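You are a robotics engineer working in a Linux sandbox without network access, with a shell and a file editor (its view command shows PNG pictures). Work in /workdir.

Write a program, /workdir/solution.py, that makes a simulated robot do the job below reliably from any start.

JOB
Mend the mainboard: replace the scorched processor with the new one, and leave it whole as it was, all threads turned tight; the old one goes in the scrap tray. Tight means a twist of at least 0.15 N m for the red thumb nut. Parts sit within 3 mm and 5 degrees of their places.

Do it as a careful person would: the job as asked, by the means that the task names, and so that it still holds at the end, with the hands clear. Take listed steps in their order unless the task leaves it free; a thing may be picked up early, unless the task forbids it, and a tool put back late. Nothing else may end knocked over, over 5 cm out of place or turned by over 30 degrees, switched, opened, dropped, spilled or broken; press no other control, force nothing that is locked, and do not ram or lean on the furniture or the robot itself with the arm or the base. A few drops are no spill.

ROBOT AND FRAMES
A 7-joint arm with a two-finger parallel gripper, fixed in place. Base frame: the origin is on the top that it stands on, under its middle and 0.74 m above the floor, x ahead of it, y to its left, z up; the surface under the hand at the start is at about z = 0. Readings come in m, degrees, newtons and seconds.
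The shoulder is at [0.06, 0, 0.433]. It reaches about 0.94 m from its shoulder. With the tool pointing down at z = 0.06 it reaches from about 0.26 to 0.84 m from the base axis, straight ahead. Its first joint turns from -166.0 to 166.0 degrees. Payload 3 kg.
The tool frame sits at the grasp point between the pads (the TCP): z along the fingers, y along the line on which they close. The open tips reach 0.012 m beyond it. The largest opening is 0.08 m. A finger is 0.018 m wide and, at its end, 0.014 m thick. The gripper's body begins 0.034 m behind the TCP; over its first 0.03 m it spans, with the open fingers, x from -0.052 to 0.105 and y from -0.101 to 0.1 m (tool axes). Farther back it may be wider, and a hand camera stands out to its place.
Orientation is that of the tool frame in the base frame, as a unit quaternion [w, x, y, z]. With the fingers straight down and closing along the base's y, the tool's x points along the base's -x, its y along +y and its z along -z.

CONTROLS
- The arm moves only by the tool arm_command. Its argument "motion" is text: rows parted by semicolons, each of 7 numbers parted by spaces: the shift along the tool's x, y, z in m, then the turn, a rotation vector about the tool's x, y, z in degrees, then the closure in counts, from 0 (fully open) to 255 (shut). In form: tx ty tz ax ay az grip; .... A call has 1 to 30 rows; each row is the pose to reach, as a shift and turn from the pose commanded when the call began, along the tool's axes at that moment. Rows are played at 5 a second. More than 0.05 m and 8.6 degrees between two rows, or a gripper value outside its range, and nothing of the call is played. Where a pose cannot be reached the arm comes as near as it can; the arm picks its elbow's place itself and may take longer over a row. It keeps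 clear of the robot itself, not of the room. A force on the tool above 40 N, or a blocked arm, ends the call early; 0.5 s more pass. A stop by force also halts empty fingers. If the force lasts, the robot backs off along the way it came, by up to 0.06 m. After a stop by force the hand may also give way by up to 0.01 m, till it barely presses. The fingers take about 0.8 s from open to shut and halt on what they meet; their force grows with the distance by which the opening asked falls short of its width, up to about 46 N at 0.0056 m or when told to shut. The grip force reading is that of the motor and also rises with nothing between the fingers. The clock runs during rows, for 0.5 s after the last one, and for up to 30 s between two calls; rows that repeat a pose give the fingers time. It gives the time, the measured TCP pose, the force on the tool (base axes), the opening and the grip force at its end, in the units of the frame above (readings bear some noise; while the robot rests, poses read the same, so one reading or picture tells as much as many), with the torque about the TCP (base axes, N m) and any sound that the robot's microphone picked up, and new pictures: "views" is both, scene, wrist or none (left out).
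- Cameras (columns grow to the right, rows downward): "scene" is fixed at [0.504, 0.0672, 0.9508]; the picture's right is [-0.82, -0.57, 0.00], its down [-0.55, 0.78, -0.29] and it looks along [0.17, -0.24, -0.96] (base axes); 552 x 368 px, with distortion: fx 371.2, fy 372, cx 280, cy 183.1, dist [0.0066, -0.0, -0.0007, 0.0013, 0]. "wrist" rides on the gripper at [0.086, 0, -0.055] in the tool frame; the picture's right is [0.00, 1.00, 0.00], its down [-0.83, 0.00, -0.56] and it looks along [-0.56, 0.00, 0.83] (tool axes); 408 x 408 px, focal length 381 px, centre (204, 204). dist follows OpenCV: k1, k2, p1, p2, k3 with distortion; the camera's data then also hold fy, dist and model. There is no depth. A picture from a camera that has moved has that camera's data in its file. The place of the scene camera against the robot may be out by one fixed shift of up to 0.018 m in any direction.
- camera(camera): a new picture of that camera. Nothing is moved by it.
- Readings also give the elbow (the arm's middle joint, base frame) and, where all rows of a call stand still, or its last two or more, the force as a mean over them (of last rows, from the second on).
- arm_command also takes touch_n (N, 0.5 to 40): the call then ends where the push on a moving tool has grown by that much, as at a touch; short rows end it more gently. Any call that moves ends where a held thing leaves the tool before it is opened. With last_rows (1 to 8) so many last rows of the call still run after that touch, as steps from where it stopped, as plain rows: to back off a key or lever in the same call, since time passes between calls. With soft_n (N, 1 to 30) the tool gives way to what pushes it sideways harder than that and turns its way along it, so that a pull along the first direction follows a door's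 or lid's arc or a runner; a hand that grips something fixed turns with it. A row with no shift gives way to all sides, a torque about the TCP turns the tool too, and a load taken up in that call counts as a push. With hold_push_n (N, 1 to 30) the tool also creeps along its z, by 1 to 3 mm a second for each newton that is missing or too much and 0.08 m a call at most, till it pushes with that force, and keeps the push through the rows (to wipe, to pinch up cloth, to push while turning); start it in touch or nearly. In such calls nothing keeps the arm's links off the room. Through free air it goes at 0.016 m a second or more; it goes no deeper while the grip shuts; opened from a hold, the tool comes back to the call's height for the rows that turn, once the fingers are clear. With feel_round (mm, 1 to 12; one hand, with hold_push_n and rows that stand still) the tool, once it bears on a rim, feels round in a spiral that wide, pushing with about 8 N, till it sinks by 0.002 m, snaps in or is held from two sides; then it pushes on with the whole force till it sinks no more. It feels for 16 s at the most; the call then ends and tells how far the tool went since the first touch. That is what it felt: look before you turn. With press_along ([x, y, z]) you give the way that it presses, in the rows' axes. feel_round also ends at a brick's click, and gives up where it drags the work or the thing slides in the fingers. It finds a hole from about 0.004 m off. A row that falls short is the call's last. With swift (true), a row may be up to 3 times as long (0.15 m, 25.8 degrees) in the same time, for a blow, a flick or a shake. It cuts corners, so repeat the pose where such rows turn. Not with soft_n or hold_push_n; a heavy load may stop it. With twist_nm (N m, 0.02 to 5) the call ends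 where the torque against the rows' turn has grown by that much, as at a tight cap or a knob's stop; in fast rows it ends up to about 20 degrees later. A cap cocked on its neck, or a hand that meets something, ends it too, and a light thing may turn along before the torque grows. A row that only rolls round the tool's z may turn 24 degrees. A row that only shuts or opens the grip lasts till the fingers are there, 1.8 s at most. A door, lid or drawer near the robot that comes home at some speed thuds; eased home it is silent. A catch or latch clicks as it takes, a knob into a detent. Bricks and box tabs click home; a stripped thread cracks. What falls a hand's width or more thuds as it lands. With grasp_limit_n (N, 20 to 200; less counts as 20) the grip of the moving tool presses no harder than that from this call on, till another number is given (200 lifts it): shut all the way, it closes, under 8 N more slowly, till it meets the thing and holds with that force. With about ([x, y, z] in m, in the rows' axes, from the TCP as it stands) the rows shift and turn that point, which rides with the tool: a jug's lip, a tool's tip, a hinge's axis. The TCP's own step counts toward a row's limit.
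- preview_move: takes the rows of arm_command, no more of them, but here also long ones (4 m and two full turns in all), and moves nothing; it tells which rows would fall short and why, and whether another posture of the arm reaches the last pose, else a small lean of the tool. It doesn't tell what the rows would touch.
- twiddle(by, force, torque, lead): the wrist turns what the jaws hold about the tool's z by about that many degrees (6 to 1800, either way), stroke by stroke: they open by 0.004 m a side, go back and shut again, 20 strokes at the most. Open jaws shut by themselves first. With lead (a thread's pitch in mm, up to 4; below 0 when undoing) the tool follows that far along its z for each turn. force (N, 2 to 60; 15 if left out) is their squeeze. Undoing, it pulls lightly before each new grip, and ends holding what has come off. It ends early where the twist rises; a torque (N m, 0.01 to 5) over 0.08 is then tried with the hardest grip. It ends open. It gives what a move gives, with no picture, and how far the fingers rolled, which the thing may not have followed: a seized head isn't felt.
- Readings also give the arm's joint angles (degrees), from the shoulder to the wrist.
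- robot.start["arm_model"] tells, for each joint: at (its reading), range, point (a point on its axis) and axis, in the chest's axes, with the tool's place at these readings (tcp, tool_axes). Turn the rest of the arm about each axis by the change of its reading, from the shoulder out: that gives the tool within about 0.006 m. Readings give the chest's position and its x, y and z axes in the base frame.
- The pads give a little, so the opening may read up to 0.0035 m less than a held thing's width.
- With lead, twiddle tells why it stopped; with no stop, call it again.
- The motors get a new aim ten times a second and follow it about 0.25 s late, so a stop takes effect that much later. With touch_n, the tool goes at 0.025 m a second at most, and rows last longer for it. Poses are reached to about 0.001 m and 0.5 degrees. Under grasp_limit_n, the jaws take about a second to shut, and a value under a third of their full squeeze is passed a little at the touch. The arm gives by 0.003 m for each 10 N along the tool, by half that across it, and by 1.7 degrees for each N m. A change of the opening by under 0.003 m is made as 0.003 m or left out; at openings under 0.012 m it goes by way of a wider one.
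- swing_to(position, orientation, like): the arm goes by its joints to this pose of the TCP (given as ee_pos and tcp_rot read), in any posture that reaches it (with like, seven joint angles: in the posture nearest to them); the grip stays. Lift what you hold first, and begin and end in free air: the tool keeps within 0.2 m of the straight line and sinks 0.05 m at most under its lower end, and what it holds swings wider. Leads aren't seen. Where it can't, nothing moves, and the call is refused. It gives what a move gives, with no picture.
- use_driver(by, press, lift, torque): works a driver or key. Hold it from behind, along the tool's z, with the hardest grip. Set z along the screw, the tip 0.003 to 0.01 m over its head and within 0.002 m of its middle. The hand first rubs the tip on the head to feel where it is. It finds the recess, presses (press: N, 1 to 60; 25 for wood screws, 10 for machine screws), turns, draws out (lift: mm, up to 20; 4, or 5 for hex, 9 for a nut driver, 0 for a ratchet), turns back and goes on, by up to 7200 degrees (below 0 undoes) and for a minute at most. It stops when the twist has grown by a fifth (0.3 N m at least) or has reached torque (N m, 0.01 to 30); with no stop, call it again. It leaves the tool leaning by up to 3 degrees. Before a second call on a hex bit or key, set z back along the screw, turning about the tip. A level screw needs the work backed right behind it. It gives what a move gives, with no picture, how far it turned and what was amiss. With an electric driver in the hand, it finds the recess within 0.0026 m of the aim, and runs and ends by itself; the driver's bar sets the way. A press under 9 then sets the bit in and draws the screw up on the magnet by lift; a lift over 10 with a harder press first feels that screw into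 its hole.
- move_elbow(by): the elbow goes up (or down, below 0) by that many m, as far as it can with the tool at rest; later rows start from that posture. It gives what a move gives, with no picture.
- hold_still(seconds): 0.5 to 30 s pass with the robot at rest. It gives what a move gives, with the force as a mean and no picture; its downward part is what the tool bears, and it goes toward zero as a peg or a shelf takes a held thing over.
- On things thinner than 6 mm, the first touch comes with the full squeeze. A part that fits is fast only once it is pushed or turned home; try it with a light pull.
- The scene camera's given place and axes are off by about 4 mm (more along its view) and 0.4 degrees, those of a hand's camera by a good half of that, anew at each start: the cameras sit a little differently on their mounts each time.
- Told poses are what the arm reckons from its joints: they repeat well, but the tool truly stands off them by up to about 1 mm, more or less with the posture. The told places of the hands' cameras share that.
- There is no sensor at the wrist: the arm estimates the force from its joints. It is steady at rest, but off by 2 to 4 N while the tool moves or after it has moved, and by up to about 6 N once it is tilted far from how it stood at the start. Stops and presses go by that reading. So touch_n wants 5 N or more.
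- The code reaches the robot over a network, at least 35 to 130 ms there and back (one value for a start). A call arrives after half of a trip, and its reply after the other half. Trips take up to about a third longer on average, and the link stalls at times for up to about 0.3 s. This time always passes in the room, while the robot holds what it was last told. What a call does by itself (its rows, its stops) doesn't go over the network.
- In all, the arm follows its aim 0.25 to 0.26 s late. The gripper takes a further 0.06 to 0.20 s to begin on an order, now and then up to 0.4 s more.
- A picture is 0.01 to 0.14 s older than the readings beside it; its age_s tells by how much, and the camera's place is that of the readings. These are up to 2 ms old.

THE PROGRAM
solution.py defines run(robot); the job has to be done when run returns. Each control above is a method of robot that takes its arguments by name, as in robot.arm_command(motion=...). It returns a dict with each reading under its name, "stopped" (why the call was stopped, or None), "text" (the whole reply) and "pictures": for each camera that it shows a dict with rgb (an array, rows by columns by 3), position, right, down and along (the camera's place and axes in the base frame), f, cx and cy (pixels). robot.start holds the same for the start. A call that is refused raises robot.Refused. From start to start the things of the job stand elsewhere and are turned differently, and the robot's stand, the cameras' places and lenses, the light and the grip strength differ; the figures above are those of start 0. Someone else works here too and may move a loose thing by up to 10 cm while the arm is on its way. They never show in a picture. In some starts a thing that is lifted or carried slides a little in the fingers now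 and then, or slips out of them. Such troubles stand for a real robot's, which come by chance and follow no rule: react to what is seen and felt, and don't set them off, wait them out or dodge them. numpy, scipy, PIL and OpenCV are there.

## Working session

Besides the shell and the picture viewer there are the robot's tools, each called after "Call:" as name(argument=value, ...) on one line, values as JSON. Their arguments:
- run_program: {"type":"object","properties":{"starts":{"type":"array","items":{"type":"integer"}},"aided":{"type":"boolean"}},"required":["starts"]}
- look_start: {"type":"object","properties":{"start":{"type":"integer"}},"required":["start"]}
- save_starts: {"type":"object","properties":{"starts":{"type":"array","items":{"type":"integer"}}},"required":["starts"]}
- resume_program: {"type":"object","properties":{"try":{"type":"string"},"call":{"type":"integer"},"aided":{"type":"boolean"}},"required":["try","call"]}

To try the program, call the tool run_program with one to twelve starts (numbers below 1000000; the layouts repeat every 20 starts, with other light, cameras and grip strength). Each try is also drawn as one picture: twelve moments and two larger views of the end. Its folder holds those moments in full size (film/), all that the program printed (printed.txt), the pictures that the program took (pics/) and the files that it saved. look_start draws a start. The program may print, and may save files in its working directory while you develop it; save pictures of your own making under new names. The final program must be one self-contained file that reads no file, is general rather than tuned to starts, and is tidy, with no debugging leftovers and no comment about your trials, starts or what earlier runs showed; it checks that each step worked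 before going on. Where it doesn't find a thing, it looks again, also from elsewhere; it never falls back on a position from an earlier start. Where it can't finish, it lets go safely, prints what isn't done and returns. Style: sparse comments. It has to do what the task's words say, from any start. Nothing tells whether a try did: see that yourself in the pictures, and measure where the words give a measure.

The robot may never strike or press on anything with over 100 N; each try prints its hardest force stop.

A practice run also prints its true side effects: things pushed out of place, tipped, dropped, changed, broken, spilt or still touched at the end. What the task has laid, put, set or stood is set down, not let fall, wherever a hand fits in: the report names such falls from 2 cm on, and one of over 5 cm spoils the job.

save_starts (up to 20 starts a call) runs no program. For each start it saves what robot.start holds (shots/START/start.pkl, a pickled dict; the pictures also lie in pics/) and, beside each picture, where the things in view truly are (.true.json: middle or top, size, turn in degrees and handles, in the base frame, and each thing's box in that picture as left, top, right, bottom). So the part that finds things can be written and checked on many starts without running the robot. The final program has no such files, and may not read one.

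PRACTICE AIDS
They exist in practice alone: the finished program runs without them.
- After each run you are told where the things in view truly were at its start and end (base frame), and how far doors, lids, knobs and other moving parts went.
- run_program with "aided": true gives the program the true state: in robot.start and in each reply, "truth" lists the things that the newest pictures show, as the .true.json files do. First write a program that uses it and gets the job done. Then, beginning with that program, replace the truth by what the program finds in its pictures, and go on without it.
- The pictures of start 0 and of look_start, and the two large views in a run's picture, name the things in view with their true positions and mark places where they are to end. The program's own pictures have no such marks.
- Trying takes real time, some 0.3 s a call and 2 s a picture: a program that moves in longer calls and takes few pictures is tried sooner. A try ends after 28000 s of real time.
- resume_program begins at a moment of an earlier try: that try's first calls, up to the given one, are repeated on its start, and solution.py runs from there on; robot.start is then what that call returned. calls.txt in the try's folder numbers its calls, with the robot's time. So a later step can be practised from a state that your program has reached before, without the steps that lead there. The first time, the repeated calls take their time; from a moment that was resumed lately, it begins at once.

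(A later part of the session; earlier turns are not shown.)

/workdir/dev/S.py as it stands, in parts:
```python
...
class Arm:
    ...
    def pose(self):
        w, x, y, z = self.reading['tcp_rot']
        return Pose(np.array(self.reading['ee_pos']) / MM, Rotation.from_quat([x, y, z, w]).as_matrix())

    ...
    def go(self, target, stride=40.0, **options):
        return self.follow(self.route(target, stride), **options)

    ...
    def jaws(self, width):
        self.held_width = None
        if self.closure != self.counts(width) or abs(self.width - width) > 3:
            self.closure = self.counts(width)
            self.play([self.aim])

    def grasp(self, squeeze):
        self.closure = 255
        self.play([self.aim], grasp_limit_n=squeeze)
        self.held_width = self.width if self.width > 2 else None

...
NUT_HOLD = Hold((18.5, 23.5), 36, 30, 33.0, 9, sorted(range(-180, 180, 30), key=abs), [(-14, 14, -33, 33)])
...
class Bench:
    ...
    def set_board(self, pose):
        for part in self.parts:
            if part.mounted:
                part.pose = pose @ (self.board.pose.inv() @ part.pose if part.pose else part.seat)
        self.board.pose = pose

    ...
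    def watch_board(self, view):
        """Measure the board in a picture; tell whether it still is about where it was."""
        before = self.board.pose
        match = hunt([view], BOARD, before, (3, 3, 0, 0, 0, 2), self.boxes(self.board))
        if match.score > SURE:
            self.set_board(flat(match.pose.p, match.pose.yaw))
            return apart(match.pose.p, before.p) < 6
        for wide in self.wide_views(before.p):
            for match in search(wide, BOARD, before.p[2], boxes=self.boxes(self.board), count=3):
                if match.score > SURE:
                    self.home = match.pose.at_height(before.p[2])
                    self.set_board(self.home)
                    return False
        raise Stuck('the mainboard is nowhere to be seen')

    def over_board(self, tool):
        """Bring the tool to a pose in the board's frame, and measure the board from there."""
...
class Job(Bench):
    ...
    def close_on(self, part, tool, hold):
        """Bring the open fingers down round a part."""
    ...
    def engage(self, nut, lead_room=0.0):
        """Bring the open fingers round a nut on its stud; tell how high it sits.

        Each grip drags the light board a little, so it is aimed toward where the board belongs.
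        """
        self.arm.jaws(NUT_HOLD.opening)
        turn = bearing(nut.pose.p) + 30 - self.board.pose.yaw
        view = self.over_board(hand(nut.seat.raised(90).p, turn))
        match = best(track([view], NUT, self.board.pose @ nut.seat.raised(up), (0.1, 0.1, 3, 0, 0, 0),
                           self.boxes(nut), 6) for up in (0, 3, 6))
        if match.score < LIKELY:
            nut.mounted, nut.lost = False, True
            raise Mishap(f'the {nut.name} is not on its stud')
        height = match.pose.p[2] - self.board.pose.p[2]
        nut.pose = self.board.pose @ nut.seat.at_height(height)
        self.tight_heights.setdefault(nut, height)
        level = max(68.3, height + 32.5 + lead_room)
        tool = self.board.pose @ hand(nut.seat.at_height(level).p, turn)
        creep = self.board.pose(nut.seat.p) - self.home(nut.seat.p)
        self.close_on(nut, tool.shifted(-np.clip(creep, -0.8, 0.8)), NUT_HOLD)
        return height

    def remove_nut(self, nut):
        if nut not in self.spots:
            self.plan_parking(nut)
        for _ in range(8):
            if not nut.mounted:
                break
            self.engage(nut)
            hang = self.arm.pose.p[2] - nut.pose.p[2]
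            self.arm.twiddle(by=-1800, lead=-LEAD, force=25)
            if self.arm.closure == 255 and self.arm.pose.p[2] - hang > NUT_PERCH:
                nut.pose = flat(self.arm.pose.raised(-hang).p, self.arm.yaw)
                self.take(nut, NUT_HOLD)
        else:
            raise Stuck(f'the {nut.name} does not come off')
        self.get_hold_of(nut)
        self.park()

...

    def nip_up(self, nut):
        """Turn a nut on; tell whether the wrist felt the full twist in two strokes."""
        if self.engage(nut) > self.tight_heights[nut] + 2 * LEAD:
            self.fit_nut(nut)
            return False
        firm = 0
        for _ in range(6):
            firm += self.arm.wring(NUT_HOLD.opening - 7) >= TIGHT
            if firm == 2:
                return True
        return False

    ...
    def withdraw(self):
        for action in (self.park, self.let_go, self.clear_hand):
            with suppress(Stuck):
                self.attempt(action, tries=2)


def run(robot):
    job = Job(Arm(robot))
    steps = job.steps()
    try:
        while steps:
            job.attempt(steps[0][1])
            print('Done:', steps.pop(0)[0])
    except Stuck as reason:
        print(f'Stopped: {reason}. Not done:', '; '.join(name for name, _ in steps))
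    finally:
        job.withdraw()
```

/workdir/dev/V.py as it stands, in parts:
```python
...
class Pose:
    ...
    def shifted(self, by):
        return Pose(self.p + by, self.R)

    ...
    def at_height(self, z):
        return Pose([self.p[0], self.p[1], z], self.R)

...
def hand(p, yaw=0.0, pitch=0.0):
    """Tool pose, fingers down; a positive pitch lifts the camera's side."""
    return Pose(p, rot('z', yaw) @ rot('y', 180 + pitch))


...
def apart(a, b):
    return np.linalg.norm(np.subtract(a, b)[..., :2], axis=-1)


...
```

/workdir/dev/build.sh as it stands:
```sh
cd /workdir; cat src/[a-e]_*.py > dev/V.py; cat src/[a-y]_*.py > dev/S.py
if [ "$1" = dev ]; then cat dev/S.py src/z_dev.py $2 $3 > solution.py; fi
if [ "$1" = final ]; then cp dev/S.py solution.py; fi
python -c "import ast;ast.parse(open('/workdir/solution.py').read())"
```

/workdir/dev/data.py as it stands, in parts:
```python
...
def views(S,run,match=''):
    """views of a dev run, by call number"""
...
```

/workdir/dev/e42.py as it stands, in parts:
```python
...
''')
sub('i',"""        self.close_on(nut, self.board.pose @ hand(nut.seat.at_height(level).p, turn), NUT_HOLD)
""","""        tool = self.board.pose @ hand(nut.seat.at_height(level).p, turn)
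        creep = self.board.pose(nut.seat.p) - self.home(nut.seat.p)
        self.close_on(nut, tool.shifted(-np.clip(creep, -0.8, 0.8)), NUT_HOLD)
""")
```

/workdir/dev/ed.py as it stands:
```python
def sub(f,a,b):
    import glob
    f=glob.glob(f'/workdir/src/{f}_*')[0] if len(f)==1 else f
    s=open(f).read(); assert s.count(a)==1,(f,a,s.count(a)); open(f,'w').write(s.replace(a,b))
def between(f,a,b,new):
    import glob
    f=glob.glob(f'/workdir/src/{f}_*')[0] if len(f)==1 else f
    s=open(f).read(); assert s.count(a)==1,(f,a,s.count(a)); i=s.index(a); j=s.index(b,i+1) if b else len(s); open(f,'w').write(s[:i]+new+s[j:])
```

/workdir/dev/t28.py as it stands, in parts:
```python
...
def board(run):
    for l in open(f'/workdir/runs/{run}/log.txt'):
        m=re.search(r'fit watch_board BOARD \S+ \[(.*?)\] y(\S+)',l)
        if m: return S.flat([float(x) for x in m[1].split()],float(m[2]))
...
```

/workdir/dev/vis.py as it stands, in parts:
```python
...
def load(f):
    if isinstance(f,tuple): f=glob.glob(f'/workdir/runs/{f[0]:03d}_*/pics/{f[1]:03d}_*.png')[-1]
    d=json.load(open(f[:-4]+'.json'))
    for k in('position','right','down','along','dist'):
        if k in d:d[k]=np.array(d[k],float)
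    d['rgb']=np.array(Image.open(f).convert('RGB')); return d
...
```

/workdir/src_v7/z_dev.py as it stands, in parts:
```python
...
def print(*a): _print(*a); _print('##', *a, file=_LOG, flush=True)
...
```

```bash
cd /workdir; python - <<'EOF'
import re,glob,numpy as np
for f in sorted(glob.glob('/workdir/runs/023*/log.txt')):
    T=re.findall(r'>> twist (\S+) \[\((\S+),',open(f).read())
    g=re.findall(r'wring>grasp.*w\S+/(\S+)',open(f).read())
    print(f[-11:-8],np.round(np.mean(list(map(float,g)))),' '.join(f'{a[-3:] if a[0]!="-" else a}@{b[:-2]}' for a,b in T))
EOF
```

```text
200 44.0 -0.15@61 -0.03@0 -0.04@-60 .03@-120 .10@179 .12@119 .12@176 .17@115 .21@55 -0.05@90 .26@87 .16@85 .08@-4 .34@-56 .14@-80 .01@-83 .06@-86 .02@-89 .42@85 .29@84 .25@-92 .31@-94
201 38.0 -0.09@174 -0.04@114 .10@53 .21@-7 .28@-38 .19@5 .22@-6 .19@-39 .03@-39 .26@-39 .11@-10 -0.05@-11 .22@-12 .13@-12 .02@-13 .09@-13 .27@-14 .17@-14
202 37.0 .01@158 .05@98 -0.04@37 -0.01@-23 .03@-84 .07@-145 .07@-164 .02@136 .08@76 .07@16 .02@-45 .14@-105 .37@158 .23@146 .25@-138 .28@-146 .10@145 .25@145 .27@145 .33@-147 .19@-148
203 43.0 -0.01@-3 -0.02@-63 .00@-124 .00@176 .06@116 .20@56 .00@151 .19@92 .16@34 .29@57 .24@55 .26@-10 .23@-49 .28@54 .23@54
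204 35.0 .21@4 .23@-11 .24@-22 .33@-23 .21@-11 .21@-11 .17@-23 .33@-24
205 38.0 .05@-6 .29@-40 .22@-45 .31@-1 .23@-13 .13@-46 .21@-46 .20@-46 .30@-17 .25@-18
206 41.0 -0.01@150 .01@90 -0.02@31 .15@-29 .01@-49 .05@-53 .19@-21 .25@-26 .19@-53 .19@-54 .16@-29 .24@-29 .13@-54 .02@-54 -0.01@-54 .07@-55 .02@-55 .19@-56 .19@-56 .19@-56
207 36.0 .08@17 .16@-24 .26@-27 .28@15 .31@-2 .25@-28 .22@-28 .17@-7 .23@-7
208 45.0 .01@-16 .03@-76 -0.03@-137 -0.05@164 .11@104 .21@47 .09@125 .21@66 .26@8 .05@47 .23@45 .23@45 .42@-44 .15@-71 .31@44 .54@44
209 43.0 -0.04@169 -0.10@109 -0.01@48 .20@-12 .26@-38 .40@-36 .17@-45 .21@-38 .27@-39 -0.03@-49 .27@-50 .03@-51 .22@-51
214 46.0 .29@-28 .11@-38 .05@-40 .20@-41 .17@-15 .20@-19 .09@-41 .23@-42 .24@-42 .20@-21 .26@-23
219 46.0 .01@32 .03@-28 .17@-74 .23@-77 .26@173 .32@157 .11@-77 -0.10@-78 .13@-78 .28@-78 .27@-79 .31@155 .21@154
```

```bash
cd /workdir; grep -h -E "'torque': 0\.[1-9]" runs/*/log.txt runs/*/printed.txt 2>/dev/null | sed -E 's/.*(torque.: [0-9.]+).*q3,7 [-0-9,]+/\1/' | sed -E 's/[0-9]+ degrees/N degrees/g; s/in [0-9]+ strokes?/in K strokes/' | cut -c1-260 | sort | uniq -c | sort -rn | head -20; ls runs | sed 's/_start.*//' | uniq -c | tr '\n' ' '
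```

```text
      2 torque': 0.3 fingers rolled: 120.0 | strokes: 2
      1 twiddle{'by': 1800, 'lead': 0.7, 'force': 20, 'torque': 0.22} |t 734.2 p [ 478.5 -252.3   66.1] err [-1.8  1.   0.2] e [-65.3  -0.3  -0.4] F [-0.2, 0.2, 0.0] T [0.12, -0.11, -0.15] w 0.0338 0.0 | mean force: [-0.12, 0.33, 0.09] | fingers rolled: 646.0 | stroke
      1 twiddle{'by': 1800, 'lead': 0.7, 'force': 20, 'torque': 0.22} |t 667.6 p [ 480.3 -253.3   65.9] err [ 0.5 -0.3 -2.2] e [178.6  -0.1  -0.2] F [0.1, 2.0, -0.1] T [-0.12, -0.05, 0.04] w 0.0343 0.2 | mean force: [0.09, 1.87, -0.18] | fingers rolled: 900.0 | stroke
      1 twiddle{'by': 1800, 'lead': 0.7, 'force': 20, 'torque': 0.22} |t 606.2 p [ 479.8 -253.    68.1] err [-0.1 -0.5 -2.5] e [179.3  -0.2   0.5] F [0.4, 0.0, -0.1] T [0.08, 0.05, 0.01] w 0.0343 0.0 | mean force: [0.38, -0.07, 0.0] | fingers rolled: 1080.0 | strokes:
      1 torque': 0.8 fingers rolled: 360.0 | strokes: 3
      1 torque': 0.4 fingers rolled: 360.0 | strokes: 3
      1 torque': 0.25 fingers rolled: 360.0 | strokes: 5
      1 torque': 0.25 fingers rolled: 27.0 | strokes: 2 | stopped: the twist at the wrist rose to the torque asked for
      1 torque': 0.25 fingers rolled: 184.0 | strokes: 5 | stopped: the twist at the wrist rose to the torque asked for
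      1 torque': 0.25 fingers rolled: 174.0 | strokes: 4 | stopped: the twist at the wrist rose to the torque asked for
      1 torque': 0.2 fingers rolled: 2.0 | strokes: 2 | stopped: the twist at the wrist rose to the torque asked for
      1 torque': 0.2 fingers rolled: 13.0 | strokes: 2 | stopped: the twist at the wrist rose to the torque asked for
      1 002       1 003       1 004       1 005       1 006       1 007       1 008       6 009       1 010       2 011       2 012       2 013       6 014      12 015      10 016      12 017      12 018      12 019       2 020      12 021      10 022      12 023 
```

```bash
cd /workdir/dev; python - <<'EOF'
from ed import *
sub('i','''        """Bring the open fingers round a nut on its stud; tell how high it sits.

        Each grip drags the light board a little, so it is aimed toward where the board belongs.
        """
''','''        """Bring the open fingers round a nut on its stud; tell how high it sits."""
''')
between('i','''        tool = self.board.pose @ hand(nut.seat.at_height(level).p, turn)
''','    def remove_nut(','''        self.close_on(nut, self.board.pose @ hand(nut.seat.at_height(level).p, turn), NUT_HOLD)
        return height

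''')
sub('i','''    def nip_up(self, nut):''','''    def draw_home(self, nut):
        """Turning the nuts makes the light board creep; draw it back by the nut between the fingers."""
        creep = self.board.pose(nut.seat.p) - self.home(nut.seat.p)
        if apart(creep, 0) > 1:
            self.arm.grasp(NUT_HOLD.squeeze)
            self.arm.go(self.arm.aim.shifted(-creep), 1, touch_n=15)
            self.arm.jaws(NUT_HOLD.opening - 7)
            self.set_board(self.board.pose.shifted(-creep))

    def nip_up(self, nut):''')
sub('i','''            return False
        firm = 0
''','''            return False
        self.draw_home(nut)
        firm = 0
''')
EOF
sh build.sh dev; grep -n "STEP" ../runs/023_start206/log.txt; ls x_*.py
```

```text
1:==== STEP 0 at call 0
35:==== STEP 1 at call 13
87:==== STEP 2 at call 52
134:==== STEP 3 at call 86
158:==== STEP 4 at call 103
216:==== STEP 5 at call 144
254:==== STEP 6 at call 168
280:==== STEP 7 at call 185
339:==== STEP 8 at call 222
400:==== STEP 9 at call 262
564:==== STEP 10 at call 397
582:==== STEP 11 at call 407
583:==== STEP 11 at call 407
584:==== STEP 11 at call 407
x_drop.py
x_tq.py
```

```bash
cd /workdir; python - <<'EOF'
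import json,glob
for d in sorted(glob.glob('runs/023*')):
    V=json.load(open(d+'/views.json')); old=new=b=None
    for n,v in V.items():
        T={t['name']:t for t in v.get('truth') or [] if 'centre' in t}
        if 'scorched processor' in T and not old: old=T['scorched processor']
        if 'processor' in T: new=T['processor']; b=T.get('mainboard',b)
    f=lambda t:(t['centre'],t['yaw'],t['tilt'],t['foot_top_z'])
    print(d[-3:],f(old),f(new),b['centre'][:2],b['yaw'])
EOF
```

```text
200 ([0.63, -0.252, 0.024], -180.0, 0, [0.022, 0.027]) ([0.629, -0.252, 0.024], 180.0, 0, [0.021, 0.026]) [0.629, -0.244] 179.0
201 ([0.58, -0.253, 0.024], 180.0, 0, [0.022, 0.027]) ([0.58, -0.251, 0.024], 178.0, 0, [0.022, 0.027]) [0.58, -0.244] 178.0
202 ([0.63, -0.254, 0.024], 180.0, 0, [0.022, 0.027]) ([0.628, -0.254, 0.024], 179.0, 0, [0.021, 0.026]) [0.628, -0.246] 179.0
203 ([0.53, -0.303, 0.024], -180.0, 0, [0.022, 0.027]) ([0.529, -0.303, 0.024], 180.0, 0, [0.021, 0.026]) [0.529, -0.295] 180.0
204 ([0.58, -0.253, 0.024], -180.0, 0, [0.022, 0.027]) ([0.579, -0.253, 0.024], 180.0, 0, [0.022, 0.027]) [0.579, -0.245] 180.0
205 ([0.63, -0.252, 0.024], 180.0, 0, [0.022, 0.027]) ([0.629, -0.252, 0.024], -180.0, 0, [0.022, 0.027]) [0.629, -0.244] 180.0
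206 ([0.53, -0.253, 0.024], -180.0, 0, [0.022, 0.027]) ([0.526, -0.253, 0.024], 180.0, 0, [0.022, 0.027]) [0.526, -0.245] 180.0
207 ([0.58, -0.253, 0.024], 180.0, 0, [0.022, 0.027]) ([0.579, -0.255, 0.024], 180.0, 0, [0.022, 0.027]) [0.579, -0.247] 179.0
208 ([0.53, -0.302, 0.024], -180.0, 0, [0.022, 0.027]) ([0.528, -0.303, 0.024], 179.0, 0, [0.021, 0.026]) [0.529, -0.295] 179.0
209 ([0.63, -0.253, 0.024], -180.0, 0, [0.022, 0.027]) ([0.628, -0.253, 0.024], 180.0, 0, [0.022, 0.027]) [0.628, -0.245] 180.0
214 ([0.53, -0.253, 0.024], -180.0, 0, [0.022, 0.027]) ([0.528, -0.253, 0.024], 179.0, 0, [0.022, 0.027]) [0.528, -0.245] 179.0
219 ([0.68, -0.353, 0.024], -180.0, 0, [0.022, 0.027]) ([0.678, -0.353, 0.024], -180.0, 0, [0.022, 0.027]) [0.678, -0.345] 180.0
```

View /workdir/runs/023_start207/film.png

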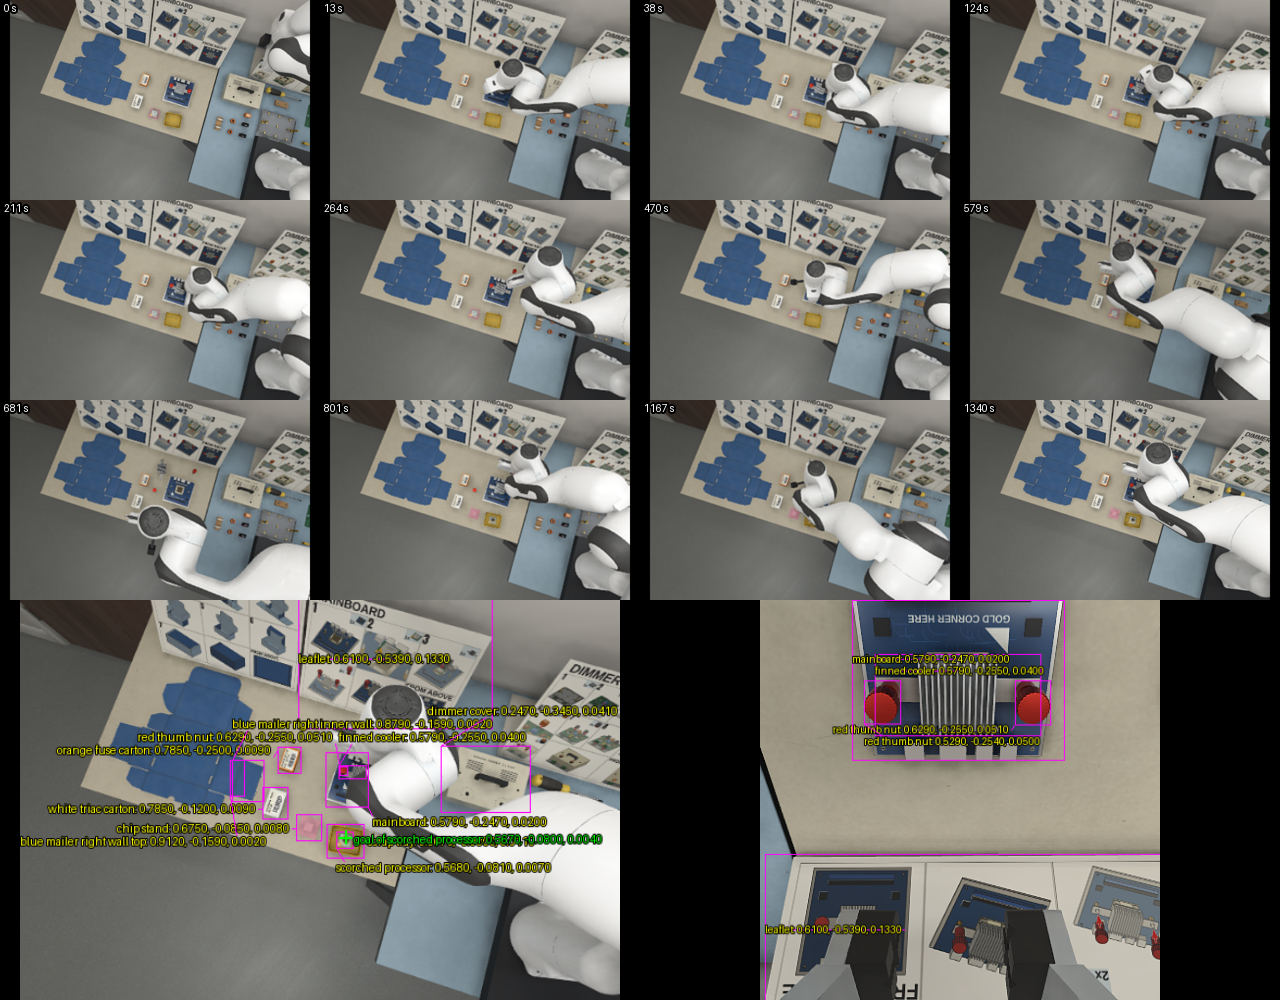

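```bash
cd /workdir/dev; python - <<'EOF'
from ed import *
sub('i','''    except Stuck as reason:
        print(f'Stopped: {reason}. Not done:', '; '.join(name for name, _ in steps))
    finally:
        job.withdraw()''','''    except (Stuck, ValueError, cv2.error) as reason:
        print(f'Stopped: {reason}. Not done:', '; '.join(name for name, _ in steps))
    finally:
        job.withdraw()''')
EOF
sh build.sh dev; awk 'length>119{print FILENAME": "FNR": "length}' S.py; python - <<'EOF'
import ast,re,collections
s=open('S.py').read(); t=ast.parse(s)
words=collections.Counter(re.findall(r'[A-Za-z_]\w*',s))
names=set()
for n in ast.walk(t):
    if isinstance(n,(ast.FunctionDef,ast.ClassDef)): names.add(n.name)
    if isinstance(n,ast.Name) and isinstance(n.ctx,ast.Store): names.add(n.id)
    if isinstance(n,ast.Attribute) and isinstance(n.ctx,ast.Store): names.add(n.attr)
    if isinstance(n,ast.alias): names.add(n.asname or n.name)
print([n for n in names if words[n]<2])
for f in ast.walk(t):
    if isinstance(f,ast.FunctionDef):
        used={n.id for n in ast.walk(f) if isinstance(n,ast.Name) and isinstance(n.ctx,ast.Load)}
        st={n.id for n in ast.walk(f) if isinstance(n,ast.Name) and isinstance(n.ctx,ast.Store)}|{a.arg for a in f.args.args}
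        if st-used-{'_','self'}: print(f.name,st-used-{'_','self'})
EOF
grep -n "#" S.py; wc S.py
```

```text
['__call__', '__matmul__']
17:# ---------------------------------------------------------------- geometry
142:# ---------------------------------------------------------------- pictures
227:# ---------------------------------------------------------------- edge models
320:# ---------------------------------------------------------------- the parts
377:# ---------------------------------------------------------------- fitting
379:GLARE = 1.3  # pixels by which a bright ground eats into the dark nuts, at full contrast
577:# ---------------------------------------------------------------- room on the bench
684:# ---------------------------------------------------------------- the arm
828:# ---------------------------------------------------------------- keeping track of things
835:# The levels and leans at which a loose thing is looked for: first the likely ones, then the others.
1148:# ---------------------------------------------------------------- the job
 1575  8387 71841 S.py
```

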